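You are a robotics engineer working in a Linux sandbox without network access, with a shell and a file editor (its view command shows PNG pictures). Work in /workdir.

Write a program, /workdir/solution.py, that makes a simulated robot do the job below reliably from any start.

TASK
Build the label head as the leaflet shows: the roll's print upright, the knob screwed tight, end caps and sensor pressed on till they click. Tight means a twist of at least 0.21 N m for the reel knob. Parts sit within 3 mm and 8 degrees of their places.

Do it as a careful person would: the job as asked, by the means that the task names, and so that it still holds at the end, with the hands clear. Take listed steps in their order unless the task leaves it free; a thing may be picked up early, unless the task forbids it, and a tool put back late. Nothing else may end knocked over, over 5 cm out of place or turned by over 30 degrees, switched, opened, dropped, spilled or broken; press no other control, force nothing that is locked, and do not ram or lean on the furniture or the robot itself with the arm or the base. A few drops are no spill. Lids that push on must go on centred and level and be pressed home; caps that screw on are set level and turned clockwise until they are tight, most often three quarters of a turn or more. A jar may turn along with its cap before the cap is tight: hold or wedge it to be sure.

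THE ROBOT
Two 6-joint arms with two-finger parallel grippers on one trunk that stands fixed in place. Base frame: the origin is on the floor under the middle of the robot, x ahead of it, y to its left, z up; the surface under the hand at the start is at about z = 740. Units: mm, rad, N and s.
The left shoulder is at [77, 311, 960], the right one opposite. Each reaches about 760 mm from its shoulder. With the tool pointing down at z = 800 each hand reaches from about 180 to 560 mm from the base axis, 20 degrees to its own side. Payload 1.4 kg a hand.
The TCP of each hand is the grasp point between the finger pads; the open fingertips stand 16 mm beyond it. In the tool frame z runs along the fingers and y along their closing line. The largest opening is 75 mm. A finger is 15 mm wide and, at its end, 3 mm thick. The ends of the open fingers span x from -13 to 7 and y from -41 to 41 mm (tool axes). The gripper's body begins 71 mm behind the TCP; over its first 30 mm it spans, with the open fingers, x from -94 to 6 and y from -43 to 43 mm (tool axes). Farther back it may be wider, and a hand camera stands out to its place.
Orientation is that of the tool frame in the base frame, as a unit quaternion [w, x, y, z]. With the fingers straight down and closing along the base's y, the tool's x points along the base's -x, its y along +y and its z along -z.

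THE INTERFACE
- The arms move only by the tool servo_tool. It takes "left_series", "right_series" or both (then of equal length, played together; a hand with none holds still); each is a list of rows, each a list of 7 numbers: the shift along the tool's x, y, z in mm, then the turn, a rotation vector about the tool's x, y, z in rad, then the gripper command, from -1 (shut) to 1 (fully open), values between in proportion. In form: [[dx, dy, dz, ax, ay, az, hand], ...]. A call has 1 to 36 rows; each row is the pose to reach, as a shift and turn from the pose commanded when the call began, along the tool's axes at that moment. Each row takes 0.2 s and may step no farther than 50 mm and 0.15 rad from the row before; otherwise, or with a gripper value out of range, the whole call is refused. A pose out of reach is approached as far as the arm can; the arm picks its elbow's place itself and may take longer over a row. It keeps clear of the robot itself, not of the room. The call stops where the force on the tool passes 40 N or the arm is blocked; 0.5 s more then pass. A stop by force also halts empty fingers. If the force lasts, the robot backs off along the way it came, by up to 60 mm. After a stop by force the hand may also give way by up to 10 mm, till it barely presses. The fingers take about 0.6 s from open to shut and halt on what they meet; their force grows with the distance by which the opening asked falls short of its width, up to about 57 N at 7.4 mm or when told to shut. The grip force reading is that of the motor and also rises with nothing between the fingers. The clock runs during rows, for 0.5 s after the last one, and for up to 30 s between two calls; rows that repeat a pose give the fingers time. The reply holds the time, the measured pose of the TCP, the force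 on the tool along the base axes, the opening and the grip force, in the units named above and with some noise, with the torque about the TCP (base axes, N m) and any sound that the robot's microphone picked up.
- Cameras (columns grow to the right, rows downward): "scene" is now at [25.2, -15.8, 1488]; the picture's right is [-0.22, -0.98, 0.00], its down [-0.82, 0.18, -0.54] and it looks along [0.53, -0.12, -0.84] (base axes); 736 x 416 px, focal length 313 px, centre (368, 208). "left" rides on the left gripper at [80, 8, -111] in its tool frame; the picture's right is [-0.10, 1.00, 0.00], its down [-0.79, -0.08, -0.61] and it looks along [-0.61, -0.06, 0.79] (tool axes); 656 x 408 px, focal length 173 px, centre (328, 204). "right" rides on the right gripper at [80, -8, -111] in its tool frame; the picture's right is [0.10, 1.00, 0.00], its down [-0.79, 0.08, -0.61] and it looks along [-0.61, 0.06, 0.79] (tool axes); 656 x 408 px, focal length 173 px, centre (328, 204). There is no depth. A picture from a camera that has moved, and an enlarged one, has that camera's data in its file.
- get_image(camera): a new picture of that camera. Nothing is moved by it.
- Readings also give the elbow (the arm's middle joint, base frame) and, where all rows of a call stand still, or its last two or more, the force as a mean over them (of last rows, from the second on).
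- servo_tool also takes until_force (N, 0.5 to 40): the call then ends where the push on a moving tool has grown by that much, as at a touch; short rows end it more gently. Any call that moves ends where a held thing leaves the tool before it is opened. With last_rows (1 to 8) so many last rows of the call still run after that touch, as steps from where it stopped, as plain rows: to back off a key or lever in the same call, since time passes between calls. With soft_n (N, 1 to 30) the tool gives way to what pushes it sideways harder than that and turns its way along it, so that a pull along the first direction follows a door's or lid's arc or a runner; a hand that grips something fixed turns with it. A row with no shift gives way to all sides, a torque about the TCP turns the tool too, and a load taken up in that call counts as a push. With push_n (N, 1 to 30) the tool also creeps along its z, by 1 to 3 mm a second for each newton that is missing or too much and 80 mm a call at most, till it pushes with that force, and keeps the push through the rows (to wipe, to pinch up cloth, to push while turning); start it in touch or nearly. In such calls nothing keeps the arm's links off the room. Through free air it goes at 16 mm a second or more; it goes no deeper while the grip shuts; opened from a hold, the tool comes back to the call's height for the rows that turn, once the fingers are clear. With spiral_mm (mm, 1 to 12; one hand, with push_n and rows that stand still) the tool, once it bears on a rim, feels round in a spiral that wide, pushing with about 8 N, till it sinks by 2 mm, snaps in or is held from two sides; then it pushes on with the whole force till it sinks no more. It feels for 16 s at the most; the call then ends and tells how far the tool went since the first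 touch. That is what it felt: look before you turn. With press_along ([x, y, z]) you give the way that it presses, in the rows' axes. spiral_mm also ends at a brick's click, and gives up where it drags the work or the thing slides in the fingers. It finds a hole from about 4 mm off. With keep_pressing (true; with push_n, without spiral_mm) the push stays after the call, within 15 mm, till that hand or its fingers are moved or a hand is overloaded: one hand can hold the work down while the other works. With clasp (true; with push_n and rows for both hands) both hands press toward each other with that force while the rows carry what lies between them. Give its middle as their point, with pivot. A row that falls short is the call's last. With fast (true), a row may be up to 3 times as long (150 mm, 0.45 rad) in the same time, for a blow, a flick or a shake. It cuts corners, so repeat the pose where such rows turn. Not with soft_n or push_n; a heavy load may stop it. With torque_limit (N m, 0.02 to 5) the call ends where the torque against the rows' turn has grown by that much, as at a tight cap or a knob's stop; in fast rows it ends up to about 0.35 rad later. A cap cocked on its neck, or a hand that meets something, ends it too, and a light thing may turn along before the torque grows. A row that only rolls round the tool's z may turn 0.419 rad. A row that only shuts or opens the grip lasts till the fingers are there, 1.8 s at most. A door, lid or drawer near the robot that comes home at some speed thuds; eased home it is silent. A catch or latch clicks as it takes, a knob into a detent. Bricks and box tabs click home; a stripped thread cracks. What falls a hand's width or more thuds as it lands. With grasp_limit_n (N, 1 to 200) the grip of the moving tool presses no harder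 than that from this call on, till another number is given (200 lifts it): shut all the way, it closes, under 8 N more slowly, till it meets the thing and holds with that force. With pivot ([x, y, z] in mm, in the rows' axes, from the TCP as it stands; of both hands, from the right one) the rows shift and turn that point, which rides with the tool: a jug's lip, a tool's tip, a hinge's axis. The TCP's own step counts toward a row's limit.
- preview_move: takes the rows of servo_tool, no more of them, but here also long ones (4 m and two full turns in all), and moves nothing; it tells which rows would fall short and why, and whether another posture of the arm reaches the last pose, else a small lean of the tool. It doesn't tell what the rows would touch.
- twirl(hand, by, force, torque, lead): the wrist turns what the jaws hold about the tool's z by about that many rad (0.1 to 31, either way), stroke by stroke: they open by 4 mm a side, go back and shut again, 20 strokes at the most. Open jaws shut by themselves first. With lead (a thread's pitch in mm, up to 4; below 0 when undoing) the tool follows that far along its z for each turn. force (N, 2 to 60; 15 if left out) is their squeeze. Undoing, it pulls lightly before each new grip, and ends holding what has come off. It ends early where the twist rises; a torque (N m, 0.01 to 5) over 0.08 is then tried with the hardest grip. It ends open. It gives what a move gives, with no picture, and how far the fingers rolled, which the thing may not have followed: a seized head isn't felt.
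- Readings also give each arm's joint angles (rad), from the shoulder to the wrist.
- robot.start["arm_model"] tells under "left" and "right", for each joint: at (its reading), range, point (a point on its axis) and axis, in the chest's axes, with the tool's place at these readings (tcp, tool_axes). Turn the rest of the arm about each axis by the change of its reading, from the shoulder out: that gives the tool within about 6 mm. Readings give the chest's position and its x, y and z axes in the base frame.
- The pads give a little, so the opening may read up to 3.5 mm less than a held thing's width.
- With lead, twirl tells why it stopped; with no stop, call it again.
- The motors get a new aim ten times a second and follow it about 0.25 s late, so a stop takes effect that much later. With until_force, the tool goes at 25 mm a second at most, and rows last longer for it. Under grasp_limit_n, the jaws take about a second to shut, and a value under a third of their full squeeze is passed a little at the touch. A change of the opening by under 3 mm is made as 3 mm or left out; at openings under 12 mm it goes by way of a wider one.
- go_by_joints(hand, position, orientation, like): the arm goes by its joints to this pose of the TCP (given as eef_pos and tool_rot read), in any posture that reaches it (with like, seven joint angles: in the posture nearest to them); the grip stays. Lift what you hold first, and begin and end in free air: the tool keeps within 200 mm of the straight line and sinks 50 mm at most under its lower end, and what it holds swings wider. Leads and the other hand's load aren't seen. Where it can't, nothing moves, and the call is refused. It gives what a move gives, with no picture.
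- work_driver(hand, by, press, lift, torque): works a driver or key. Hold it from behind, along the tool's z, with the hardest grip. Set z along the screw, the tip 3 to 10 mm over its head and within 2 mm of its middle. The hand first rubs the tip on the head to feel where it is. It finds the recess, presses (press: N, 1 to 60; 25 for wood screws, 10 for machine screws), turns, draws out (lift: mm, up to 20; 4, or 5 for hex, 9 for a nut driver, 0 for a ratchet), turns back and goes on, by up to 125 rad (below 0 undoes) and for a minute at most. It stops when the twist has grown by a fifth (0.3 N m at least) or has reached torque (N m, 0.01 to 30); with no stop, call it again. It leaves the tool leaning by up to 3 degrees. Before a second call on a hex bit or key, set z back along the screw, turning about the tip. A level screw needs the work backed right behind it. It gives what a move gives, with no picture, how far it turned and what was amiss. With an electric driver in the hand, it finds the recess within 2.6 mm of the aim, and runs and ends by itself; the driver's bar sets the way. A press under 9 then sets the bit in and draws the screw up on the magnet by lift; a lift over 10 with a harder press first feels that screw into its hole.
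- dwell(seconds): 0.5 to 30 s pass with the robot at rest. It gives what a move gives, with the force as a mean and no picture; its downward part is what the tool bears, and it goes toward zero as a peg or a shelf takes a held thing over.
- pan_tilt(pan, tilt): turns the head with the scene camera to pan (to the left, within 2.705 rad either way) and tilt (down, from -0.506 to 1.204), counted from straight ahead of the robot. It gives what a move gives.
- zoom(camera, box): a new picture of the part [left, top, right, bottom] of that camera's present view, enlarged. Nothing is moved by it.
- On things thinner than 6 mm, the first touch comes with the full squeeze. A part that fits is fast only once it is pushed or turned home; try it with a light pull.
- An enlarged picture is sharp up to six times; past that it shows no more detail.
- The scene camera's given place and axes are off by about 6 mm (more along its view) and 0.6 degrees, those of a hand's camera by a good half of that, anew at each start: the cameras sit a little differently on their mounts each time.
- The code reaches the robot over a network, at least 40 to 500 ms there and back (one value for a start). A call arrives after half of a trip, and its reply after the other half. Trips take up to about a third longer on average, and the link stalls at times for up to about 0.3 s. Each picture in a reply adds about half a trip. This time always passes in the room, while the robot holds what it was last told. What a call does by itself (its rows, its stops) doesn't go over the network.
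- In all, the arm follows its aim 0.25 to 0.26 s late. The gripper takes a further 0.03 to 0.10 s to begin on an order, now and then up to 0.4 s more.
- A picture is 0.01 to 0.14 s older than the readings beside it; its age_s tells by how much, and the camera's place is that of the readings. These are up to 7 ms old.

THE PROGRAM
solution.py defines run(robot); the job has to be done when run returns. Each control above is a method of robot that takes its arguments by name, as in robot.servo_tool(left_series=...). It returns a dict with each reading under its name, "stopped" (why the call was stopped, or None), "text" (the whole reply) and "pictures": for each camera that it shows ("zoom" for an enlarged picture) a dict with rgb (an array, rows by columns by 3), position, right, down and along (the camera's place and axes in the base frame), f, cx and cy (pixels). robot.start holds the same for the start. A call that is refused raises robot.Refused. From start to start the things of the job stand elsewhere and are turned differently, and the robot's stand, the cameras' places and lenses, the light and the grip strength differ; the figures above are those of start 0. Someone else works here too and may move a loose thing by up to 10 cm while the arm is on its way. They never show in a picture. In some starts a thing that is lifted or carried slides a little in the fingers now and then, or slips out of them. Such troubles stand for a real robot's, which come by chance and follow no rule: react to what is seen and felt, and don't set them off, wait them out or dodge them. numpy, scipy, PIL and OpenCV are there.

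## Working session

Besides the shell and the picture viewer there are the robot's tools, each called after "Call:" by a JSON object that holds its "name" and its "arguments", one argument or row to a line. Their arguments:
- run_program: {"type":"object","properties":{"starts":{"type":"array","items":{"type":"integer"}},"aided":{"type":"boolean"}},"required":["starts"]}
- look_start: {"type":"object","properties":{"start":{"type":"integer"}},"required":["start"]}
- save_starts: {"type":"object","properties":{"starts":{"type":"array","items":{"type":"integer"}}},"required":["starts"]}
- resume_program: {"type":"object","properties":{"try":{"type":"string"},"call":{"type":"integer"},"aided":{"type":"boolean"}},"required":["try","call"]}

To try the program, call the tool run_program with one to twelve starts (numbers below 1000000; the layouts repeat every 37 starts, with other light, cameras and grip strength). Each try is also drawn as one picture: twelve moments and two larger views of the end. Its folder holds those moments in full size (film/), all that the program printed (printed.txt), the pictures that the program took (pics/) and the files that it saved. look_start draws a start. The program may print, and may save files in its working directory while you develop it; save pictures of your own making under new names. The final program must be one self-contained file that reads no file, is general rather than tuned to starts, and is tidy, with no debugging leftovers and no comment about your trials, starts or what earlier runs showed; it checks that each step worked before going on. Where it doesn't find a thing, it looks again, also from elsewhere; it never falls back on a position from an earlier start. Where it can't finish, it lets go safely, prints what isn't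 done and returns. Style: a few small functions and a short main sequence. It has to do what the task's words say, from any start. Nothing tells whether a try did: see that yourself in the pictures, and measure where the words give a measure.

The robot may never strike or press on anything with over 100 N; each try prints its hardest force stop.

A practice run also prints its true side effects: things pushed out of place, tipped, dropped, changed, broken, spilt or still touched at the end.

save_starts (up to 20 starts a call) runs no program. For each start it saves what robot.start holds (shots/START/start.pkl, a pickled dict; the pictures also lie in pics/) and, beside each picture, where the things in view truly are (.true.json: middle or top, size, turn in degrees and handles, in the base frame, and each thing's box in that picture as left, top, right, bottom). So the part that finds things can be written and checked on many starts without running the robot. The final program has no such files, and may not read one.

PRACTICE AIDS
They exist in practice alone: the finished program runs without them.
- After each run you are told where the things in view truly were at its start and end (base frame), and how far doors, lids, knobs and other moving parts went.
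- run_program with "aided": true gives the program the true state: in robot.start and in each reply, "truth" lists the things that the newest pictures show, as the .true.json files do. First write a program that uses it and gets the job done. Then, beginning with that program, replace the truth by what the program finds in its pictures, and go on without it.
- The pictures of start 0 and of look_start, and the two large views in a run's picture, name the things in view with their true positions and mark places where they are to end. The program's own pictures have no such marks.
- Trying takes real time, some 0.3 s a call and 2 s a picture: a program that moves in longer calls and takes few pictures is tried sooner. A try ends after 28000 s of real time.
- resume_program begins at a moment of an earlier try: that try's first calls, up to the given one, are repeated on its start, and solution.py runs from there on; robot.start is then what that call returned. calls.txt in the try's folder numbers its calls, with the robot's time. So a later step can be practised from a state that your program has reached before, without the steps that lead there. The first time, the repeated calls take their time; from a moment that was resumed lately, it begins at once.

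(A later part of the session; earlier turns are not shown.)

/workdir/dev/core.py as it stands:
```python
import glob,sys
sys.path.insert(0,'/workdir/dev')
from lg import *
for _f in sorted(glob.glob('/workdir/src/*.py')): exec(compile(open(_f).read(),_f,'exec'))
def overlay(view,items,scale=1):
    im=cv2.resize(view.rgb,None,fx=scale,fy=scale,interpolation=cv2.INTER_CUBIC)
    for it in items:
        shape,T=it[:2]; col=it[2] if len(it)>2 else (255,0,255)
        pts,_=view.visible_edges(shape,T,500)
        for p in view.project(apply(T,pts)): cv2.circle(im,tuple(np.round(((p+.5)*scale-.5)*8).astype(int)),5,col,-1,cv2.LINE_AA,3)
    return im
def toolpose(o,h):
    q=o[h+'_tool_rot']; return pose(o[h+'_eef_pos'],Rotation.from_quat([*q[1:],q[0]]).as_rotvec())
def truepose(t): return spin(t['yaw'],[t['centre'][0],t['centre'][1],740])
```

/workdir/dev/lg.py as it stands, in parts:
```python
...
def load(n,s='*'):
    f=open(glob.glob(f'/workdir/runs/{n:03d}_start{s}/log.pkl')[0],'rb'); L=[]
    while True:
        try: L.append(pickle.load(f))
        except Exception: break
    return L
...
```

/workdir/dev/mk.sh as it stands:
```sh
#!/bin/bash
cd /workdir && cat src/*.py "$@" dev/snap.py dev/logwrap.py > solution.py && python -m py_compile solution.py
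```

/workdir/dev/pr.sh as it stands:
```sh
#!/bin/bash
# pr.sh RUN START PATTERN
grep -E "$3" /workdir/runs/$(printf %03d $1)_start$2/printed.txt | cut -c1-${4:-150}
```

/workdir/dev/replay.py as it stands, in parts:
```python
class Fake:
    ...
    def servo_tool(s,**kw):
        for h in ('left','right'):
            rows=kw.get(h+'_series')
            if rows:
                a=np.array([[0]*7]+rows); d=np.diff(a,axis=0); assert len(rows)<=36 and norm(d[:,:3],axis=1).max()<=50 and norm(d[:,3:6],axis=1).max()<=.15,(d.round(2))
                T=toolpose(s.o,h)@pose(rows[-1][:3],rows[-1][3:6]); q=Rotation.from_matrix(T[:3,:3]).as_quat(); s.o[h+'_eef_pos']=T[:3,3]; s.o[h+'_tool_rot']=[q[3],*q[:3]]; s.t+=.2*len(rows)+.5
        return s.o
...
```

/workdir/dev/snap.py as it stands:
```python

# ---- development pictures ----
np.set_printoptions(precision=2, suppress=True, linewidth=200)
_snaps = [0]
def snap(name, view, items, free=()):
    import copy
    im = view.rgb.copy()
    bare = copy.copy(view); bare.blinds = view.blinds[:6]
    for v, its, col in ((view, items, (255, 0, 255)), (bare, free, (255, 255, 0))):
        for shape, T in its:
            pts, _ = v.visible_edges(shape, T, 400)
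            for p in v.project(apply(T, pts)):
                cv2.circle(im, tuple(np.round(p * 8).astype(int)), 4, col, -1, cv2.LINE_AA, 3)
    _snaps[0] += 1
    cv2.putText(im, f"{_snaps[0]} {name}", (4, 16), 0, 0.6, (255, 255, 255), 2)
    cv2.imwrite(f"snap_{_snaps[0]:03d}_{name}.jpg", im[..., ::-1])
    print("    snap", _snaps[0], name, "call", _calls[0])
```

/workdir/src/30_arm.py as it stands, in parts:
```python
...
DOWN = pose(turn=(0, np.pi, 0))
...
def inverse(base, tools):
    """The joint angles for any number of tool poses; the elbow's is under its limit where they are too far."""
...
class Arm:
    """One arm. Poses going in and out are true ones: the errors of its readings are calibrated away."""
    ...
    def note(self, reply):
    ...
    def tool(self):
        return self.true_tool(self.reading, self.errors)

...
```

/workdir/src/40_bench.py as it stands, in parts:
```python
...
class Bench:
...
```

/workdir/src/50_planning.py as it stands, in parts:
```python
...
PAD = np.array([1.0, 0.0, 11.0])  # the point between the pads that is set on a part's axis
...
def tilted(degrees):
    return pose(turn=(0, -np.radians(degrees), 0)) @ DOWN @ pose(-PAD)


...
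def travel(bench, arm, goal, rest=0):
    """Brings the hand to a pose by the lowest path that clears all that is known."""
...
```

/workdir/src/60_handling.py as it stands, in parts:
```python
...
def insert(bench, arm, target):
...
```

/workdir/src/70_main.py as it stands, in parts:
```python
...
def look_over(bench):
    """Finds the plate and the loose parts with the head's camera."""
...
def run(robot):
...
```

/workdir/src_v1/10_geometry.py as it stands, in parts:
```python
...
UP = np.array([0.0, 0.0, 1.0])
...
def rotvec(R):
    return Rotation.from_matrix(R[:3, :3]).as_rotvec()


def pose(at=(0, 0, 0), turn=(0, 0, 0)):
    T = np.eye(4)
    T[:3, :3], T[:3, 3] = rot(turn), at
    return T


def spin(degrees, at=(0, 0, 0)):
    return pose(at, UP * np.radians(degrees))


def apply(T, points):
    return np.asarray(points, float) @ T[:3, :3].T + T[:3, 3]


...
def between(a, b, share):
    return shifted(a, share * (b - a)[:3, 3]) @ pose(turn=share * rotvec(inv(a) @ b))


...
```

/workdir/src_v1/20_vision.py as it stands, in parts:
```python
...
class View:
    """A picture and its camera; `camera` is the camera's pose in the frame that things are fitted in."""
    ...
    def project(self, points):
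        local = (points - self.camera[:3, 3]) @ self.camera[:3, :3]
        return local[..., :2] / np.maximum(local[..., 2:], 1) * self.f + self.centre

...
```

View /workdir/pics/a.png

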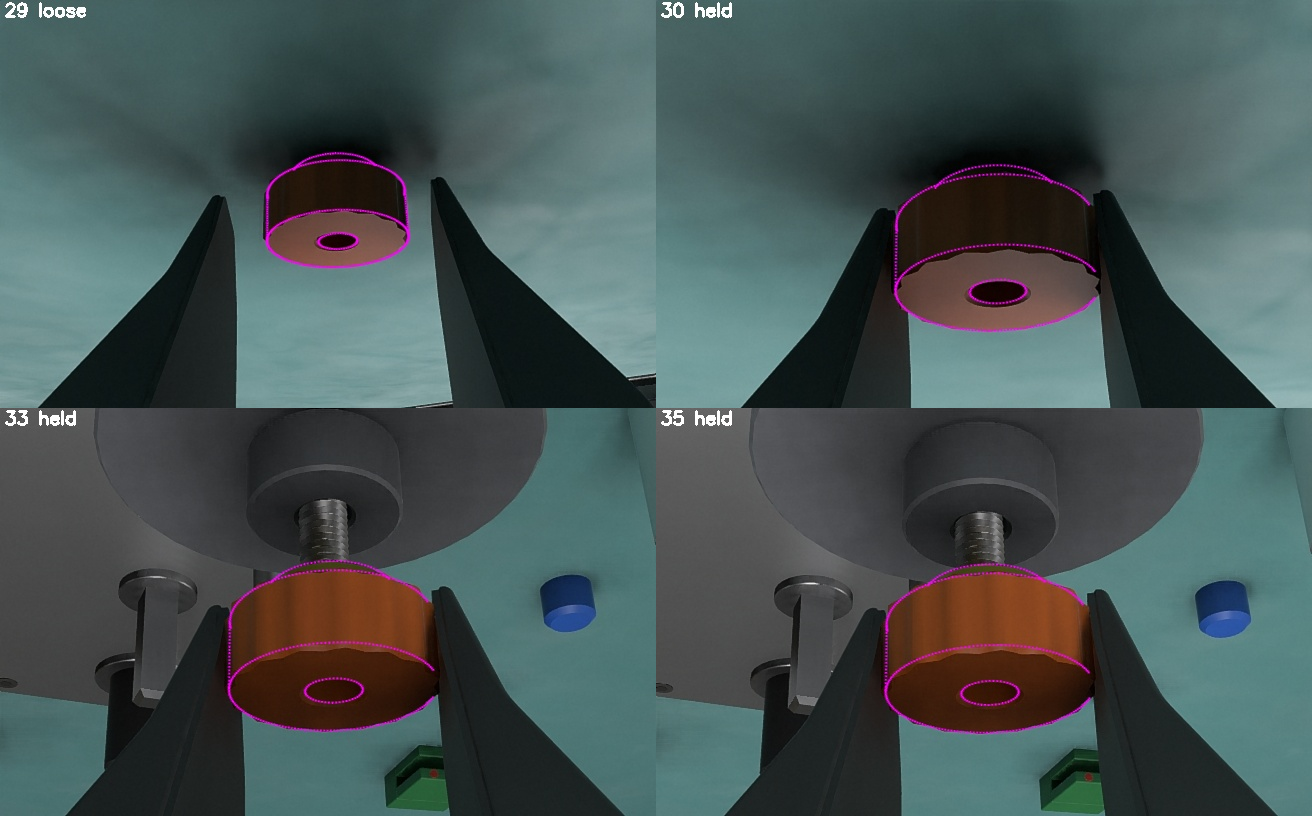

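```bash
cd /workdir; cat dev/replay.py; cp -r src src_022; cat > dev/harvest.py <<'E'
"""harvest.py SRC RUN START..: replays runs and stores, for each insertion, the views and the true in-hand pose."""
import sys,glob,io,contextlib,pickle
sys.path.insert(0,'/workdir/dev')
from lg import *
for _f in sorted(glob.glob(f'/workdir/{sys.argv[1]}/*.py')): exec(compile(open(_f).read(),_f,'exec'))
def snap(*a,**k): pass
class Replay:
    class Refused(Exception): pass
    def __init__(s,L): s.L=L; s.start=L[0][2]; s.n=0
    def __getattr__(s,name):
        def call(**kw):
            s.n+=1; assert s.L[s.n][0]==name,(s.n,name,s.L[s.n][0]); return s.L[s.n][2]
        return call
def slim(v):
    v=copy(v); v.__dict__.pop('edge_distance',None); v.smooth=None; return v
rec=[]; cur={}
_sl,_sh,_sp,_bd,_lg,_pick,_en=sight_loose,sight_held,sight_plate,bear_down,let_go,pick,engage
_look=Arm.look
def look(s,*a):
    v=_look(s,*a); cur['view']=v; return v
Arm.look=look
def pick(bench,arm,part,grip):
    cur.update(r=dict(part=part.name,arm=arm.name,loose=[],held=[],bear=[],plate=[],call=R.n,start=S)); rec.append(cur['r']); _pick(bench,arm,part,grip)
def sight_loose(arm,part):
    before=part.at; _sl(arm,part)
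    if 'r' in cur: cur['r']['loose'].append((slim(cur['view']),arm.tool,before,part.at))
def sight_held(arm,view):
    before=arm.grip; _sh(arm,view); cur['r']['held'].append((slim(view),arm.tool,before,arm.grip,arm.gap))
def bear_down(arm,seat,h,f,r=0.0):
    foot=_bd(arm,seat,h,f,r); cur['r']['bear'].append((seat,arm.tool,arm.grip,np.ravel(f)[-1],len(cur['r']['held']),sys._getframe(1).f_code.co_name)); return foot
for S in map(int,sys.argv[3:]):
    R=Replay(load(int(sys.argv[2]),S)); rec.clear(); cur.clear()
    with contextlib.redirect_stdout(io.StringIO()):
        try: run(R)
        except (AssertionError,IndexError) as e: print('diverged',e,file=sys.stderr)
    pickle.dump([{**r,'loose':[(v.__dict__,*x) for v,*x in r['loose']],'held':[(v.__dict__,*x) for v,*x in r['held']]} for r in rec],open(f'/workdir/dev/h_{sys.argv[2]}_{S}.pkl','wb'))
    print(S,len(rec),flush=True)
E
(python dev/harvest.py src_022 22 10 11 12 & python dev/harvest.py src_022 22 14 15 17; wait) 2>&1 | tail; df -h /workdir | tail -1; du -sh runs
```

```text
class Fake:
    """Ideal robot for a dry run of the motion code; serves pictures from a list."""
    class Refused(Exception): pass
    def __init__(s,start,pictures): s.start=start; s.o=dict(start); s.pics=list(pictures); s.t=0
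    def servo_tool(s,**kw):
        for h in ('left','right'):
            rows=kw.get(h+'_series')
            if rows:
                a=np.array([[0]*7]+rows); d=np.diff(a,axis=0); assert len(rows)<=36 and norm(d[:,:3],axis=1).max()<=50 and norm(d[:,3:6],axis=1).max()<=.15,(d.round(2))
                T=toolpose(s.o,h)@pose(rows[-1][:3],rows[-1][3:6]); q=Rotation.from_matrix(T[:3,:3]).as_quat(); s.o[h+'_eef_pos']=T[:3,3]; s.o[h+'_tool_rot']=[q[3],*q[:3]]; s.t+=.2*len(rows)+.5
        return s.o
    def pan_tilt(s,**kw): return s.o
    def get_image(s,camera): return {'pictures':{camera:s.pics.pop(0)}}
    def zoom(s,camera,box): return {'pictures':{'zoom':s.pics.pop(0)}}
10 11
14 17
11 15
15 5
17 15
12 18
/dev/vda        252G  6.2G   75G   8% /
4.5G	runs
```

```bash
cd /workdir; cat > dev/hv.py <<'E'
exec(open('/workdir/dev/core.py').read())
import pickle
np.set_printoptions(precision=1,suppress=True,linewidth=200)
def unslim(d):
    v=View.__new__(View); v.__dict__.update(d); v.smooth=cv2.GaussianBlur(np.sqrt(v.rgb.astype(np.float32)*255),(0,0),1.0); return v
def records(pat='*'):
    for f in sorted(glob.glob(f'/workdir/dev/h_{pat}.pkl')):
        for r in pickle.load(open(f,'rb')): yield r
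def hframe(tool):
    y=tool[:3,1]*(1,1,0); y/=norm(y); return np.array([np.cross(y,UP),y,UP])
def tilt_of(tool): return np.degrees(np.arcsin(-tool[2,0]))
E
cat > /tmp/a.py <<'E'
exec(open('/workdir/dev/hv.py').read())
out={}
for r in records():
    b=r['bear']
    if not b: continue
    home=[x for x in b if x[5]=='slide_home']; eng=[x for x in b if x[5]=='engage']
    seat,tool,grip,*_=(home or eng)[-1]
    e=hframe(tool)@((tool@inv(grip))[:3,3]-seat[:3,3])
    jump=apply(inv(r['held'][0][3])@r['held'][0][2],PAD)-PAD
    out.setdefault(r['part'].split()[-1] if 'drive' not in r['part'] else 'drive',[]).append(f"s{r['start']} t{tilt_of(tool):.0f} n{len(eng)} {e} j{jump[[0,2]]}")
for k,v in out.items(): print(k); print('   '+'\n   '.join(' | '.join(v[i:i+3]) for i in range(0,len(v),3)))
E
python /tmp/a.py
```

```text
hub
   s10 t31 n1 [-0.3 -1.7 -1.1] j[-0.6  0.7] | s11 t42 n1 [-0.9 -1.   0.3] j[-1.4 -0.3] | s12 t37 n1 [ 1.3 -1.3  0.3] j[-1.   0.7]
   s14 t-1 n1 [1.1 1.3 0.8] j[-0.1  0.1] | s15 t24 n1 [-1.2 -0.   0.3] j[0.2 0.1] | s17 t1 n1 [-0.1  0.   1.9] j[-0.8 -0.1]
roll
   s10 t31 n1 [ 1.   0.5 -1.3] j[-0.8  1.5] | s11 t24 n1 [-1.3  1.3 -0.7] j[-0.4  0.4] | s12 t25 n1 [-1.4  0.4 -0.8] j[-0.4  0.2]
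   s14 t24 n1 [ 0.3  0.4 -1.5] j[-0.5  0.4] | s15 t24 n1 [-0.2 -0.1 -0.6] j[ 0.  -1.2] | s17 t-0 n1 [ 1.5 -0.   0.2] j[-0.2 -0.3]
disc
   s10 t0 n1 [-0.4 -0.4  0.4] j[-0.3 -0.5] | s11 t36 n2 [-1.4 -1.   0.7] j[-0.2  0.6] | s12 t24 n1 [-0.9  1.6  1. ] j[-0.  -0.1]
   s14 t1 n5 [0.2 0.6 1.3] j[ 1.  -1.3] | s15 t25 n1 [ 0.7 -0.9  1. ] j[-1.5  0.3] | s17 t25 n1 [ 1.3 -0.8  1. ] j[-0.6  0. ]
knob
   s10 t0 n1 [1.1 0.5 6.9] j[ 2.8 -3.3] | s11 t29 n1 [2.1 0.2 6.1] j[-1.   1.8] | s12 t42 n1 [-2.7  0.   8.8] j[ 0.  -0.6]
   s14 t28 n8 [ 0.5  1.4 11.7] j[-1.4  3.1] | s14 t-1 n1 [ 0.8 -0.3  7. ] j[ 0.6 -0.3] | s15 t28 n8 [-1.1  0.3 12.5] j[-3.2  2. ]
   s15 t23 n1 [-0.1  0.6  6.9] j[-0.6  1.6] | s17 t-0 n1 [1.7 0.  8.6] j[ 0.1 -0.5]
roller
   s10 t19 n1 [-2.7  0.9 -0.1] j[ 0.2 -0.8] | s10 t0 n1 [ 0.8 -0.4 -1.1] j[-0.3 -0.1] | s11 t34 n1 [-2.2 -1.7  2.2] j[-0.4 -1.1]
   s11 t20 n1 [-1.8  0.8 -1.3] j[ 0.3 -0.2] | s12 t18 n1 [-1.6  1.3 -0.3] j[ 0.7 -1.3] | s12 t23 n1 [0.2 0.4 0.6] j[-1.4  0. ]
   s14 t24 n1 [-0.3 -0.2 -0.2] j[ 0.3 -0.1] | s14 t25 n1 [-0.2  1.3  0.1] j[ 0.9 -0.5] | s17 t1 n1 [ 2.3 -0.1  0.3] j[0.1 0.4]
   s17 t26 n1 [ 0.6 -1.6  1.1] j[-0.2 -0.2]
cap
   s10 t19 n1 [-0.6 -0.6 -0.3] j[ 0.4 -0.9] | s11 t0 n1 [1.3 0.3 0.3] j[-0.5 -0. ] | s11 t12 n1 [0.2 0.8 0.4] j[ 0.2 -0.6]
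   s12 t-5 n1 [ 0.9 -1.  -0.6] j[-0.1 -0.5] | s12 t25 n1 [0.3 0.1 0.4] j[-0.3 -1.6] | s14 t1 n1 [ 0.6 -0.6 -0. ] j[0.5 0.1]
   s14 t0 n1 [ 0.7 -1.3  0.5] j[0.5 0.1] | s17 t1 n1 [2.1 0.1 2. ] j[-0.1  0.1] | s17 t-5 n1 [2.1 0.7 1.7] j[-1.5 -0.1]
core
   s11 t41 n1 [ 0.1  0.4 -0.7] j[-0.5  0.5] | s12 t0 n1 [ 1.2 -1.  -0.7] j[0.  0.1] | s14 t24 n1 [-0.1 -1.2 -1.6] j[0.1 0. ]
   s17 t36 n1 [-0.  -0.3  0.5] j[-1.2  0.2]
drive
   s11 t0 n1 [ 0.9 -0.5 -0.5] j[-0.4 -0.3] | s12 t6 n1 [ 1.   0.8 -0.4] j[ 0.7 -0.1] | s14 t35 n1 [-1.7  0.2  1.5] j[ 0.4 -0.9]
   s17 t24 n2 [ 0.9 -0.2  0.6] j[-1.2 -0.3]
block
   s11 t0 n2 [ 0.5  0.2 -0.4] j[ 0.4 -0.5] | s12 t6 n1 [ 1.8  1.3 -0. ] j[ 0.4 -0.5] | s14 t12 n2 [ 1.2 -1.3 -0.8] j[0.4 0. ]
   s17 t12 n2 [ 0.3 -0.1  0.6] j[ 0.7 -0.5]
sensor
   s11 t12 n1 [ 0.3 -0.2  0.2] j[-0.1 -0.2] | s12 t12 n1 [-0.2  0.4  1.9] j[-0.1 -0. ] | s14 t7 n8 [0.1 0.2 9. ] j[-0.1  0.9]
   s14 t7 n1 [-0.  -0.4  0.6] j[-0.3  0.4] | s17 t6 n1 [0.4 0.5 3.4] j[0.  0.4]
```

```bash
cd /workdir; cat > /tmp/a.py <<'E'
exec(open('/workdir/dev/hv.py').read())
ims=[]
for r in records():
    if 'knob' in r['part'] and len(r['held'])>1 and r['start'] in (10,15,12,17):
        v,tool,g0,g,gap=r['held'][1]; v=unslim(v); c=v.project(apply(tool@inv(g),[0,0,9])); x,y=np.round(c).astype(int)
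        im=cv2.getRectSubPix(v.rgb,(240,220),(float(x),float(y))); im=np.clip(255*(im/im.max())**0.6,0,255).astype(np.uint8)
        ims.append(cv2.resize(im,None,fx=2,fy=2,interpolation=cv2.INTER_CUBIC)); print(r['start'],gap,round(tilt_of(tool)))
while len(ims)%3: ims.append(0*ims[0])
cv2.imwrite('/workdir/pics/a.png',np.vstack([np.hstack(ims[i:i+3]) for i in range(0,len(ims),3)])[...,::-1])
E
python /tmp/a.py
```

```text
10 30.2 31
10 29.9 2
12 30.2 42
15 30.8 28
15 30.8 24
17 30.8 -1
```

View /workdir/pics/a.png

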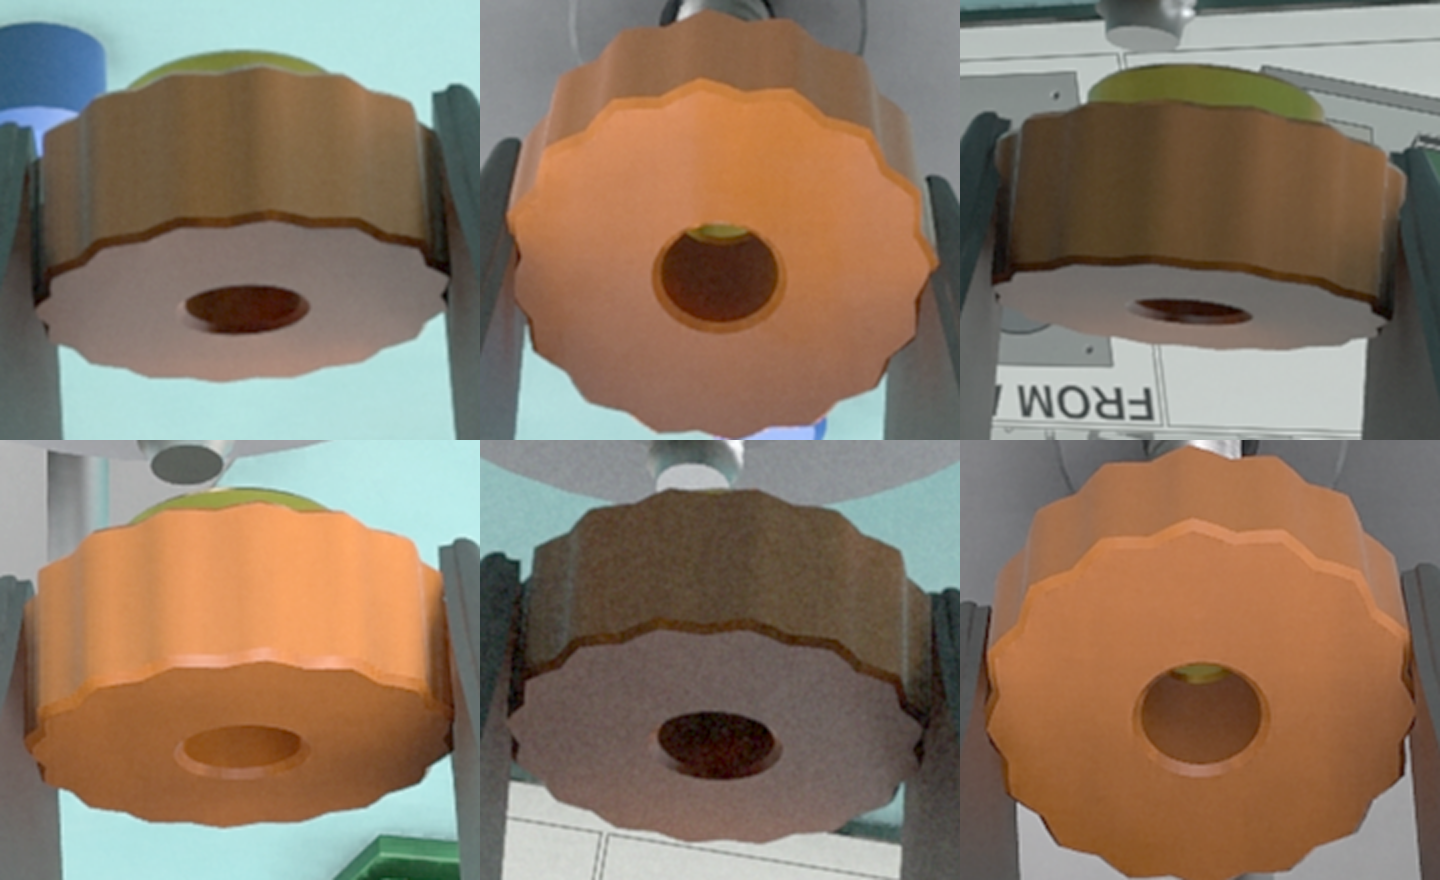

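```bash
cd /workdir; awk '/does not go on/,/slipped out/' runs/022_start15/printed.txt | grep -E 'plan|bear|grip|range|stroke|tighten|STOP|The' | cut -c1-150; echo; grep -B3 -A0 'STOPPED' runs/022_start16/printed.txt | cut -c1-120 | head -5;  cat > /tmp/l.py <<'E'
exec(open('/workdir/dev/core.py').read())
L=load(22,16)
for k,(n,kw,o,_) in enumerate(L):
    if n=='servo_tool': print(k,len(kw.get('left_series',[])),o['left_eef_pos'],o['left_joint angles'],[l[:330] for l in o['text'].split('\n') if 'reach' in l])
L=load(22,15)
ks=[k for k,l in enumerate(L) if l[0]=='servo_tool' and 'torque_limit' in l[1]]
for k in range(ks[0]-1,ks[-1]+7):
    n,kw,o,_=L[k]
    if n=='servo_tool': h=[x for x in kw if 'series' in x][0][:-7]; print(k,h,len(kw[h+'_series']),round(kw[h+'_series'][-1][6],2),o[h+'_eef_pos'],o[h+'_finger_gap'],o[h+'_contact_force'],o['stopped'],o.get('heard'))
E
python /tmp/l.py
```

```text
The reel knob: it does not go on; trying again.
  plan reel knob right tilt 24 24 h 9 cost 26.7 0.0 from [340.  -8. 740.] to [511. -34. 818.]
  grip 30.9 30.8
  bear 10.7 3.0 [-0.58 -0.19  6.89] [-0.44  0.2  -0.2 ] [1.6 0.3 1.9] False
  range 70 -45
  stroke -45 6.7 [  7.28 -15.09 -12.03] 0.02 [-2.3 -2.2 -3.4] 30.8
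  stroke -45 6.3 [  8.69 -12.08  -6.11] 0.0 [3.  3.2 0.5] 30.8
The reel knob: it slipped out of the fingers; trying again.

  cal left [288. -26. 877.] 0.83 [-0.4  0.1  1.1]
    travel [ 0.1 -0.2  2.5] 475 400 800 -17.4
  cal left [332. -89. 877.] 0.92 [ 2.8 -1.9  0.6]
    STOPPED None : 0.1 | right_joint angles: [-1.307, 0.007, 0.0, 1.934, 1.199, 1.571, 0.002] | right_elbow: [66.1, -320
1 19 [120.5, 520.3, 950.7] [-1.302, 0.009, 0.0, 1.934, 1.199, 1.573, 0.007] []
2 0 [120.5, 520.1, 950.7] [-1.302, 0.009, 0.0, 1.934, 1.199, 1.573, 0.007] []
19 25 [272.3, -4.0, 908.4] [0.96, 0.375, 0.0, 1.648, 0.908, 1.571, 0.002] []
21 14 [347.5, -31.3, 882.5] [0.935, 0.782, 0.0, 1.122, 1.243, 1.543, -1.127] []
23 10 [379.6, 29.1, 878.3] [0.557, 0.506, 0.0, 1.627, 0.822, 0.967, -1.182] []
25 12 [292.1, -24.9, 876.5] [0.935, 0.229, 0.0, 2.059, 0.271, 1.534, 0.003] []
27 8 [335.1, -85.3, 883.5] [0.939, 1.011, 0.0, 0.695, 1.342, 1.536, 0.003] []
29 16 [110.9, -27.1, 943.4] [1.459, 0.365, 0.0, 1.529, 1.3, 1.878, 1.045] ["left hand out of reach, approached as far as the arm can: row 9 (row 9: the arm would meet the robot's body; short by 10.0 mm and 0.035 rad)"]
30 24 [128.1, 514.1, 950.7] [-1.295, 0.014, 0.0, 1.932, 1.216, 1.541, 0.051] []
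226 right 30 -1.0 [517.2, -36.9, 843.2] 30.8 [1.6, 0.3, 1.9] None None
227 right 7 -1.0 [501.9, -41.7, 827.2] 30.8 [-2.3, -2.2, -3.4] None None
228 right 1 -1.0 [496.6, -47.2, 815.7] 30.8 [4.1, 3.8, -2.9] None None
229 right 3 0.19 [507.1, -38.1, 837.0] 44.8 [0.4, 0.5, 0.8] None None
230 right 16 0.19 [517.7, -39.7, 839.8] 44.8 [-3.4, -1.4, 0.2] None None
231 right 3 -1.0 [525.2, -32.9, 852.6] 30.8 [1.3, 0.8, 2.6] None None
232 right 17 -1.0 [504.6, -42.8, 832.8] 30.8 [3.0, 3.2, 0.5] None None
233 right 1 -1.0 [508.7, -41.2, 834.2] 30.8 [5.6, 3.8, -0.6] None None
234 right 3 0.19 [515.5, -36.4, 845.6] 44.8 [-2.6, -1.8, -1.1] None None
235 right 16 0.19 [520.2, -38.7, 844.3] 44.8 [-2.3, -0.6, 0.3] None None
236 right 3 -1.0 [528.6, -32.6, 858.2] 0.0 [-0.1, 0.1, 1.3] None None
237 right 3 -0.63 [529.6, -32.5, 858.2] 14.0 [0.4, -0.2, 1.5] None None
238 right 2 -0.63 [534.0, -31.5, 860.0] 14.0 [3.9, 2.0, -0.2] None None
```

```bash
cd /workdir; cat > /tmp/l2.py <<'E'
exec(open('/workdir/dev/core.py').read())
np.set_printoptions(precision=1,suppress=True,linewidth=200)
L=load(22,15); base=np.array([60,-300,960.])
for k in range(225,238):
    n,kw,o,_=L[k]
    if n=='servo_tool': h='right'; T=toolpose(o,h); print(k,np.array(kw[h+'_series'][-1][:3]),np.degrees(kw[h+'_series'][-1][3:6]),T[:3,3],np.degrees(inverse(base,T)),o[h+'_torque'],o[h+'_finger_force'])
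print(L[227][2]['text'][-500:])
E
python /tmp/l2.py; for s in 10 11 12 14 17; do dev/pr.sh 22 $s 'range|stroke' 90 | head -4; done
```

```text
225 [-0.3  0.3 -0.6] [-0.1 -0.   0. ] [517.9 -37.3 854.2] [ 30.7  56.1 -39.6 -35.3  -5.4  -9.5] [0.04, 0.0, -0.02] 46.9
226 [16.1 -0.7 16.5] [ 0.3  2.8 -0.3] [517.2 -36.9 843.2] [ 30.7  56.9 -38.7 -36.6  -5.   -9.8] [0.17, -0.04, 0.05] 46.6
227 [-8.1  4.6 -5.2] [16.6 -0.6 42.1] [501.9 -41.7 827.2] [ 32.5  72.6 -66.2  -9.7 -19.1 -56. ] [0.2, -0.13, -0.01] 47.1
228 [11.9 -9.4 10.5] [ 2.8  2.5 -0.9] [496.6 -47.2 815.7] [ 32.4  75.1 -68.5  -7.4 -19.2 -56.1] [-0.72, 0.65, 0.09] 46.8
229 [ 0. -0.  0.] [-0. -0. -0.] [507.1 -38.1 837. ] [ 32.6  76.4 -76.2  -4.9 -19.2 -56.5] [-0.03, 0.02, 0.0] 0.2
230 [-21.8   9.3 -12.3] [ -44.4   -8.3 -106.2] [517.7 -39.7 839.8] [ 27.4  68.4 -60.7 -15.1  19.9  60.2] [-0.03, -0.05, -0.02] 0.1
231 [0. 0. 0.] [-0. -0. -0.] [525.2 -32.9 852.6] [ 27.4  67.  -60.5 -17.   20.7  59.6] [0.05, -0.02, -0.03] 46.8
232 [-2.6  6.8  3.3] [ 45.    3.  105.6] [504.6 -42.8 832.8] [ 32.7  71.2 -64.6 -10.8 -20.2 -55.3] [-0.65, 0.49, 0.03] 47.0
233 [ 7.1 -9.8  6.1] [ 2.6  1.1 -1.4] [508.7 -41.2 834.2] [ 32.7  71.9 -66.3 -10.7 -20.4 -55.2] [-0.61, 0.46, 0.05] 46.8
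234 [0. 0. 0.] [ 0. -0.  0.] [515.5 -36.4 845.6] [ 32.6  67.2 -59.6 -16.3 -20.1 -55.2] [0.04, 0.0, 0.0] 1.1
235 [-17.4   9.9  -7.1] [ -45.5   -7.5 -105.1] [520.2 -38.7 844.3] [ 27.4  68.2 -61.3 -15.1  19.6  60.1] [0.01, 0.01, -0.01] 0.0
236 [0. 0. 0.] [-0. -0. -0.] [528.6 -32.6 858.2] [ 27.4  65.4 -58.8 -18.6  20.2  60.1] [0.0, 0.02, -0.02] 21.4
237 [0. 0. 0.] [-0. -0. -0.] [529.6 -32.5 858.2] [ 27.4  65.7 -59.2 -18.5  20.2  60.1] [0.0, 0.01, -0.01] 0.0
f_pos: [501.9, -41.7, 827.2]
right_tool_rot: [0.136, 0.205, 0.964, -0.099]
right_contact_force: [-2.3, -2.2, -3.4]
right_torque: [0.2, -0.13, -0.01]
right_finger_gap: 30.8
right_finger_force: 47.1
right_joint angles: [0.569, 1.271, 0.0, 0.408, 1.405, 1.906, 0.976]
right_elbow: [289.0, -153.0, 1038.0]
right joints allow a turn about the tool's z of: [1.047, 0.0]
chest position: [-0.1, -0.1, 960.0]
chest axes: [[1.0, 0.0, 0.0], [0.0, 1.0, 0.0001], [0.0, -0.0001, 1.0]]
head pan, tilt: [-0.002, 1.0]
  range 45 -175
  stroke -175 6.3 [-1.47 -0.93  5.99] 0.02 [-0.8  0.6  2.7] 29.9
  stroke -175 5.6 [ 0.95 -0.34  0.95] 0.0 [2.  1.  1.4] 30.6
  stroke -175 4.8 [-1.1  -0.75  2.25] 0.04 [1.2 0.8 0.9] 31.0
  range 75 -30
  stroke -30 6.0 [1.09 2.17 6.36] 0.05 [-2.4 -1.7  0.1] 30.3
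  stroke -30 5.6 [-1.7  -3.03  1.37] -0.01 [2.8 0.9 1.6] 30.9
  stroke -30 5.3 [-3.23 -2.2   6.11] 0.1 [-2.4 -1.5  1. ] 30.3
  range 125 -15
  stroke -15 8.7 [-1.91 -2.06  8.4 ] 0.06 [-1.  -0.5 -1.6] 30.2
  stroke 123 8.7 [-0.83 -3.38 12.75] 0.01 [ 0.6  0.1 -0.2] 30.6
  stroke 121 8.7 [ 0.22 -7.09  0.48] -0.02 [ 1.7  1.1 -0.8] 30.2
  range 160 -60
  stroke -60 6.7 [-0.29 -0.24  6.16] 0.06 [-4.7 -1.6  2. ] 30.7
  stroke -60 6.0 [-0.43  0.62  3.32] 0.03 [2.8 0.9 1.4] 30.0
  stroke -60 5.2 [ 0.37 -0.51  3.63] 0.0 [1.3 1.5 1.6] 30.3
  range 190 -30
  stroke -30 8.5 [ 2.01 -0.37  8.65] 0.04 [ 1.3 -1.   3.2] 30.8
  stroke -30 7.8 [ 4.24 -1.74  5.17] 0.08 [ 3.3 -0.4  0.9] 29.9
  stroke -30 7.0 [ 4.79 -2.25  5.19] -0.0 [ 1.3 -0.5  0.2] 30.4
```

```bash
cd /workdir; cat > dev/track.py <<'E'
exec(open('/workdir/dev/core.py').read())
np.set_printoptions(precision=1,suppress=True,linewidth=200)
def track(L,h):
    base=np.array([60,300.*(1 if h=='left' else -1),960]); r=toolpose(L[0][2],h); cmd=pose(r[:3,3])@DOWN; out=[]
    for k,(n,kw,o,_) in enumerate(L):
        if n=='servo_tool' and h+'_series' in kw:
            row=kw[h+'_series'][-1]; cmd=cmd@pose(row[:3],row[3:6]); r=toolpose(o,h)
            if o['stopped']: cmd=r
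            out.append((k,cmd,r,np.degrees(inverse(base,cmd)),np.degrees(inverse(base,r)),len(kw[h+'_series']),o))
    return out
if __name__=='__main__':
    run,s,h,a,b=sys.argv[1:]
    for k,cmd,r,qc,q,n,o in track(load(int(run),int(s)),h):
        if int(a)<=k<=int(b): print(k,n,cmd[:3,3],(r-cmd)[:3,3],qc,q-qc,o[h+'_finger_gap'],o['text'].split('t: ')[1][:6].strip(),(o['stopped'] or '')[:30])
E
python dev/track.py 22 15 right 215 238; echo; grep -n 'stroke' runs/022_start12/printed.txt | head -20 | cut -c1-100;  grep -n 'STOPPED' runs/022_start12/printed.txt | head -3 | cut -c1-150
```

```text
215 4 [352.3 -11.4 807.6] [-4.2 -2.1 -4.3] [ 41.4  35.7   7.2 -51.2  21.1  64. ] [-0.1  0.5  0.3  0.3  0.6 -0.1] 30.8 348.7 
216 20 [515.4 -37.7 858.2] [-3.   1.   0.9] [ 31.   52.8 -34.1 -39.3  -5.8  -9. ] [ 0.   0.1 -0.5  1.   0.8  0.3] 30.8 353.4 
219 2 [519.5 -38.  854.4] [-4.2  0.1 -4. ] [ 30.8  55.4 -38.3 -36.7  -5.9  -9.6] [ 0.   0.6 -0.5  1.1  0.7  0.2] 30.8 355.0 
220 2 [520.3 -37.9 855.9] [-3.3  1.4 -3.2] [ 30.7  55.3 -38.4 -36.7  -5.9  -9.6] [ 0.1  0.9 -1.2  1.4  0.7  0.2] 30.8 356.0 
223 2 [520.5 -38.3 856.8] [-2.9  0.4 -5.7] [ 30.7  55.3 -38.7 -36.4  -6.   -9.7] [0.  0.6 0.  0.3 0.6 0.2] 30.8 357.6 
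224 2 [520.3 -38.1 858.2] [-2.9 -0.  -5.6] [ 30.7  55.4 -39.2 -36.   -6.   -9.7] [-0.   0.8 -0.3  0.6  0.6  0.2] 30.8 358.6 
225 2 [520.3 -37.7 858.9] [-2.4  0.4 -4.7] [ 30.7  55.4 -39.2 -35.9  -5.9  -9.7] [ 0.   0.7 -0.4  0.6  0.5  0.2] 30.8 359.7 
226 30 [512.  -42.3 837.9] [5.2 5.4 5.3] [ 30.7  56.7 -37.4 -36.2  -5.7  -9.7] [-0.   0.1 -1.3 -0.3  0.8 -0.1] 30.8 366.3 
227 7 [516.1 -35.6 845.1] [-14.2  -6.1 -17.9] [ 32.6  69.9 -64.9 -13.  -20.2 -56. ] [-0.1  2.7 -1.3  3.4  1.1 -0. ] 30.8 368.7 
228 1 [505.1 -41.9 831.8] [ -8.5  -5.3 -16.1] [ 32.5  71.9 -65.8 -10.2 -19.6 -56.3] [-0.1  3.2 -2.7  2.8  0.4  0.2] 30.8 369.5 
229 3 [505.1 -41.9 831.8] [2.  3.8 5.2] [ 32.5  71.9 -65.8 -10.2 -19.6 -56.3] [  0.1   4.5 -10.4   5.3   0.4  -0.2] 44.8 371.1 
230 16 [525.1 -38.7 849.1] [-7.4 -1.  -9.3] [ 27.3  66.5 -59.1 -17.3  19.2  60.2] [ 0.1  1.9 -1.6  2.2  0.6 -0. ] 44.8 374.9 
231 3 [525.1 -38.7 849.1] [0.1 5.8 3.5] [ 27.3  66.5 -59.1 -17.3  19.2  60.2] [ 0.   0.4 -1.5  0.3  1.5 -0.6] 30.8 376.5 
232 17 [518.4 -34.9 847.1] [-13.8  -7.9 -14.3] [ 32.6  69.3 -64.  -14.1 -20.3 -55.8] [ 0.1  1.9 -0.6  3.2  0.1  0.5] 30.8 380.6 
233 1 [510.  -42.4 839.4] [-1.3  1.2 -5.2] [ 32.6  69.9 -63.5 -12.2 -20.9 -55.4] [ 0.   2.  -2.8  1.5  0.5  0.2] 30.8 381.6 
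234 3 [510.  -42.4 839.4] [5.5 6.  6.2] [ 32.6  69.9 -63.5 -12.2 -20.9 -55.4] [-0.  -2.7  3.9 -4.   0.8  0.3] 44.8 383.1 
235 16 [527.3 -38.  851. ] [-7.1 -0.7 -6.7] [ 27.3  66.2 -58.7 -18.   19.2  60.3] [ 0.1  2.  -2.6  2.9  0.4 -0.2] 44.8 386.9 
236 3 [527.3 -38.  851. ] [1.3 5.4 7.2] [ 27.3  66.2 -58.7 -18.   19.2  60.3] [ 0.1 -0.7 -0.  -0.6  1.1 -0.3] 0.0 389.1 
237 3 [527.3 -38.  851. ] [2.3 5.5 7.2] [ 27.3  66.2 -58.7 -18.   19.2  60.3] [ 0.1 -0.5 -0.5 -0.5  1.  -0.3] 14.0 390.5 
238 2 [535.2 -32.2 865.6] [-1.2  0.7 -5.6] [ 27.3  63.8 -57.  -20.8  19.7  60.1] [-0.   2.6 -4.   2.6  0.5  0. ] 14.0 391.6 

196:  stroke -15 8.7 [-1.91 -2.06  8.4 ] 0.06 [-1.  -0.5 -1.6] 30.2
198:  stroke 123 8.7 [-0.83 -3.38 12.75] 0.01 [ 0.6  0.1 -0.2] 30.6
207:  stroke 121 8.7 [ 0.22 -7.09  0.48] -0.02 [ 1.7  1.1 -0.8] 30.2
215:  stroke -15 8.1 [-1.35 -1.65 11.07] 0.02 [-1.7 -1.4  1. ] 30.8
217:  stroke 122 8.1 [  2.17 -12.58  -9.5 ] 0.03 [0.9 0.  0.3] 30.6
226:  stroke 123 8.1 [-3.86 -2.71 15.32] -0.05 [-0.1  0.1  0.3] 30.8
234:  stroke -15 7.6 [-3.42 -4.16  5.61] 0.02 [-1.9 -2.4 -0.2] 30.2
235:  stroke -15 7.1 [-5.88 -6.19  0.01] 0.04 [-0.7  0.1  0.5] 30.6
236:  stroke -15 6.6 [-6.41 -7.89 -4.57] 0.04 [-2.9 -2.4  0.5] 30.8
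237:  stroke -15 6.1 [-7.28 -9.63 -4.94] 0.07 [-3.4 -3.2 -0.3] 30.2
239:  stroke 122 6.1 [  3.05 -12.22  -7.49] -0.01 [2.  0.1 0.3] 30.6
248:  stroke 123 6.0 [-1.83 -7.27  4.83] -0.03 [-0.3 -0.7  0.6] 30.4
256:  stroke -15 5.5 [-6.11 -8.64 -0.85] 0.02 [-1.3 -1.   0.5] 31.0
257:  stroke -15 5.0 [-6.77 -9.52 -1.53] 0.03 [-3.  -3.   0.5] 30.4
258:  stroke -15 4.5 [ -9.11 -12.35 -10.75] 0.09 [-4.6 -2.2 -0.6] 30.2
260:  stroke 121 4.5 [  3.03 -11.7   -1.79] -0.03 [1.2 0.2 0.4] 31.0
269:  stroke 123 4.5 [-3.39 -6.66  4.84] 0.01 [-1.  -0.7  1.2] 30.2
277:  stroke -15 4.0 [-6.51 -7.46  8.6 ] -0.07 [-0.5  0.8  4.4] 30.6
278:  stroke -15 3.5 [-6.68 -8.56  0.8 ] 0.12 [-7.4 -3.1  1.3] 30.2
279:  stroke -15 3.0 [-6.82 -8.44 -0.45] 0.08 [-5.7 -2.1  1.1] 30.8
197:    STOPPED stopped in row 2 (right hand): the torque grew by the amount asked; the commanded pose is now the measured one s allow a turn about th
206:    STOPPED stopped in row 3 (right hand): the torque grew by the amount asked; the commanded pose is now the measured one s allow a turn about th
216:    STOPPED stopped in row 3 (right hand): the torque grew by the amount asked; the commanded pose is now the measured one s allow a turn about th
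```

```bash
cd /workdir; cat > /tmp/a.py <<'E'
exec(open('/workdir/dev/track.py').read().split("if __name__")[0])
rows=[]
for s in (10,11,12,14,15,17):
    L=load(22,s)
    for h in ('left','right'):
        base=np.array([60,300.*(1 if h=='left' else -1),960]); prev=None
        for k,cmd,r,qc,q,n,o in track(L,h):
            kw=L[k][1]; ser=kw[h+'_series']
            if prev is not None and not o['stopped'] and 'reach' not in o['text'] and ser[-1][6]>-0.9:
                Q=np.degrees(inverse(base,np.array([prev]+[prev@pose(x[:3],x[3:6]) for x in ser])))
                Q=np.r_[Q[:1],Q[:1],Q[:1],Q]; V=np.diff(Q,axis=0)
                rows.append(np.r_[s,qc,q-qc,V[-1],V[-2],V[-3],(r-cmd)[:3,3]])
            prev=cmd
    del L
R=np.array(rows); np.save('/tmp/R.npy',R)
for lo,hi in ((-80,-62),(-62,-50),(-50,-30),(-30,90)):
    m=(R[:,3]>lo)&(R[:,3]<=hi); print('elbow',lo,hi,m.sum(),'tcp err rms',np.sqrt((R[m,-3:]**2).mean(axis=0)),'max',abs(R[m,-3:]).max(axis=0))
    for j in (0,1,2,3):
        A=np.c_[np.ones(m.sum()),R[m,13+j],R[m,19+j],R[m,25+j]]; c=np.linalg.lstsq(A,R[m,7+j],rcond=None)[0]
        print('   j',j+1,np.round(c,2).tolist(),'std',R[m,7+j].std().round(2),'->',(R[m,7+j]-A@c).std().round(2),'vmax',abs(R[m,13+j]).max().round(1))
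E
python /tmp/a.py
```

```text
elbow -80 -62 49 tcp err rms [5.7 2.3 7.4] max [24.7  6.6 25.2]
   j 1 [-0.02, 0.59, -1.55, 0.74] std 0.13 -> 0.11 vmax 0.4
   j 2 [-2.47, -0.03, 0.25, 0.29] std 2.97 -> 2.8 vmax 10.8
   j 3 [4.42, 0.12, -0.06, 0.35] std 6.18 -> 5.96 vmax 21.6
   j 4 [-1.9, 0.01, -0.02, 0.17] std 2.51 -> 2.44 vmax 17.7
elbow -62 -50 113 tcp err rms [3.5 1.9 4.9] max [13.7  5.5 27.6]
   j 1 [0.03, -0.05, -0.21, 0.05] std 0.15 -> 0.14 vmax 0.3
   j 2 [-0.27, -0.0, -0.26, 0.18] std 1.12 -> 1.05 vmax 10.2
   j 3 [0.53, 0.02, -0.29, 0.2] std 2.03 -> 1.88 vmax 20.4
   j 4 [-0.28, 0.28, -0.64, 0.22] std 1.35 -> 1.17 vmax 17.1
elbow -50 -30 205 tcp err rms [ 2.4  2.  13. ] max [ 17.6   6.5 173.1]
   j 1 [-0.04, 8.97, 0.08, -0.06] std 1.11 -> 0.4 vmax 1.6
   j 2 [-0.08, 0.92, -0.44, 0.31] std 1.21 -> 1.17 vmax 2.5
   j 3 [0.47, 1.23, -0.86, 0.65] std 3.9 -> 3.77 vmax 2.8
   j 4 [-0.32, 0.42, -0.82, 0.46] std 3.43 -> 3.41 vmax 3.0
elbow -30 90 421 tcp err rms [4.7 2.1 9.8] max [ 46.4   9.  114.3]
   j 1 [-0.09, 0.12, -0.09, -0.01] std 0.7 -> 0.7 vmax 3.8
   j 2 [0.05, -0.09, 0.0, -0.05] std 0.9 -> 0.89 vmax 3.0
   j 3 [-0.15, -0.06, -0.07, 0.06] std 2.03 -> 2.03 vmax 2.8
   j 4 [0.16, -0.13, 0.05, 0.06] std 2.46 -> 2.45 vmax 3.4
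```

```bash
cd /workdir; awk '/plan drag/{n++} n==1' runs/022_start10/printed.txt | cut -c1-170 | head -18; N=$(awk '/plan drag/{n++} n==1' runs/022_start10/printed.txt | grep -m1 'snap' | awk '{print $5}'); python dev/track.py 22 10 right $((N-9)) $((N+8))
```

```text
  plan drag front end cap right [-50.   0.   0.] [[0.03, -0.62, 0.79], [-1.0, -0.02, 0.02], [-0.0, -0.79, -0.62]] 9
    travel [ 1.6  1.5 11.3] 726 550 855 -6.6
    settle [-1.68 -1.52 -4.81] [-0.26  0.01 -0.1 ] [-2.9 -0.2  0.8]
    settle [-0.86 -1.41 -4.01] [-0.26  0.01 -0.1 ] [-2.  -2.   0.4]
    settle [-0.14 -0.71 -1.42] [-0.19  0.08 -0.15] [-2.   0.2 -0.9]
  loose front end cap [ 5.6  0.8 -1.7] 0.84
    snap 78 loose call 387
    settle [11.25  0.67 29.17] [ 4.09 -0.16  0.  ] [-3.4  0.   3.2]
    settle [ -9.11  -1.92 -20.74] [-2.73  0.42 -0.15] [-3.3  2.4  4.9]
    settle [ -8.93  -1.92 -18.64] [-2.9   0.17  0.07] [ 1.  -0.7 -0.8]
  loose front end cap [ 9.3  2.  -0.1] 0.83
    snap 79 loose call 391
    STOPPED stopped in row 8 (right hand): the force on the tool passed its limit at 40 N (the readings are from after the stop); the commanded pose is now the measured o
  dragged [ 26.72  -3.71 -25.7 ] [ 4.   0.4 -2.2]
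    travel [ 3.5 -8.   0.3] 228 694 800 -30.1
  find plate [ 578.3 -117.4  739.8] 0.95
  seek front end cap [ 785. -277.  760.] 0.82 [ 798. -281.  740.] 1.0
378 1 [569.5 -76.9 828.4] [-2.   1.3 -3.2] [ 23.4  62.4 -45.2 -39.4   2.    4.5] [ 0.2  0.5 -0.2  0.3  0.2  0.7] 16.6 781.4 
379 3 [569.5 -76.9 828.4] [-2.3  1.3 -3.3] [ 23.4  62.4 -45.2 -39.4   2.    4.5] [0.2 0.3 0.  0.2 0.3 0.5] 30.6 783.0 
380 3 [568.9 -77.2 855.3] [-4.8  1.6 -8.3] [ 23.4  61.7 -50.  -34.1   2.1   4.3] [ 0.4  0.3  1.1 -0.3  0.2  0.7] 30.6 784.5 
383 18 [ 781.3 -290.9  832.4] [2.5 5.7 7.3] [  5.   77.5 -52.8 -80.2  -3.3  85.8] [ 0.3  0.1 -1.5  1.   0.4  0.1] 0.0 790.5 
384 5 [ 779.7 -292.5  795.9] [1.2 4.3 2.5] [  4.8  81.8 -53.9 -82.5  -3.3  86.2] [ 0.2 -0.1 -0.3  0.1  0.5  0.2] 0.0 792.2 
385 2 [ 780.5 -291.7  798.3] [1.2 3.6 0.9] [  4.9  81.8 -54.4 -82.1  -3.3  86.1] [ 0.1  0.2 -0.6  0.3  0.6  0.3] 0.0 793.4 
386 2 [ 780.9 -291.   800.4] [1.5 3.6 1.4] [  5.   81.7 -54.6 -82.   -3.4  86. ] [ 0.2  0.4 -1.1  0.7  0.5  0.4] 0.0 794.6 
388 3 [ 786.5 -290.   782.1] [12.   4.5 31.9] [  5.   88.6 -64.4 -79.1  -3.4  85.9] [ 0.2 -1.  -2.  -1.3  0.5  0.6] 0.0 796.6 
389 5 [ 773.8 -290.3  753.2] [5.6 2.6 9.9] [  5.1  89.6 -63.  -77.4  -3.3  85.6] [ 0.1  0.3 -1.7 -0.1  0.2  0.6] 0.0 798.4 
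390 4 [ 783.  -288.8  774.2] [-3.4  1.1 -9. ] [  5.1  89.  -64.7 -78.   -3.1  85.7] [ 0.   0.8 -0.6  1.2  0.3  0.4] 0.0 800.0 
392 22 [ 774.6 -287.4  749.9] [0. 0. 0.] [  5.9  90.4 -62.7 -79.7  -5.8  86.8] [0. 0. 0. 0. 0. 0.] 0.0 802.9 stopped in row 8 (right hand):
393 7 [ 747.6 -283.3  826. ] [ 2.9 -0.1 12. ] [  5.9  66.4 -29.  -92.4  -3.4  85.9] [-0.2 -0.9 -0.7  1.   0.7 -0.1] 0.0 805.1 
394 30 [ 111.1 -531.8  949.8] [ 3.6 -8.4  0.4] [-77.8  -0.5  21.5 -24.2   0.6   1.1] [ 0.2  2.6 -2.6  0.8  0.3  0.4] 0.0 812.0 
```

```bash
cd /workdir; cat > dev/x_str.py <<'E'

def run(robot):
    bench = Bench(robot)
    look_over(bench)
    arm = bench.arms[1]
    def at(r, z): return spin(-25, arm.base * (1, 1, 0)) @ pose((r, 0, z)) @ tilted(52) @ spin(90) @ pose(PAD * 0)
    travel(bench, arm, at(715, 830), rest=3)
    def go(r, z, rows):
        path = [between(arm.command, at(r, z), (k + 1) / rows) for k in range(rows)]
        steps = [inv(arm.command) @ T for T in path]
        arm.note(robot.servo_tool(right_series=[[*T[:3, 3].tolist(), *rotvec(T).tolist(), 0.0] for T in steps]))
        arm.command = path[-1]
        out = [(arm.reading - arm.command)[:3, 3].round(0)]
        for k in range(3):
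            arm.note(robot.dwell(seconds=0.5)); out.append((arm.reading - arm.command)[:3, 3].round(0))
        print("RESULT", r, z, rows, np.degrees(inverse(arm.base, arm.command)[1:4]).round(0), *[o[[0, 2]] for o in out], np.degrees(inverse(arm.base, arm.reading) - inverse(arm.base, arm.command))[1:4].round(1))
    for rows in (2, 6, 16):
        for r, z in ((730, 830), (738, 810), (730, 830), (738, 830), (738, 815), (715, 830)):
            go(r, z, rows)
E
dev/mk.sh dev/x_str.py
```

```text
(no output)
```

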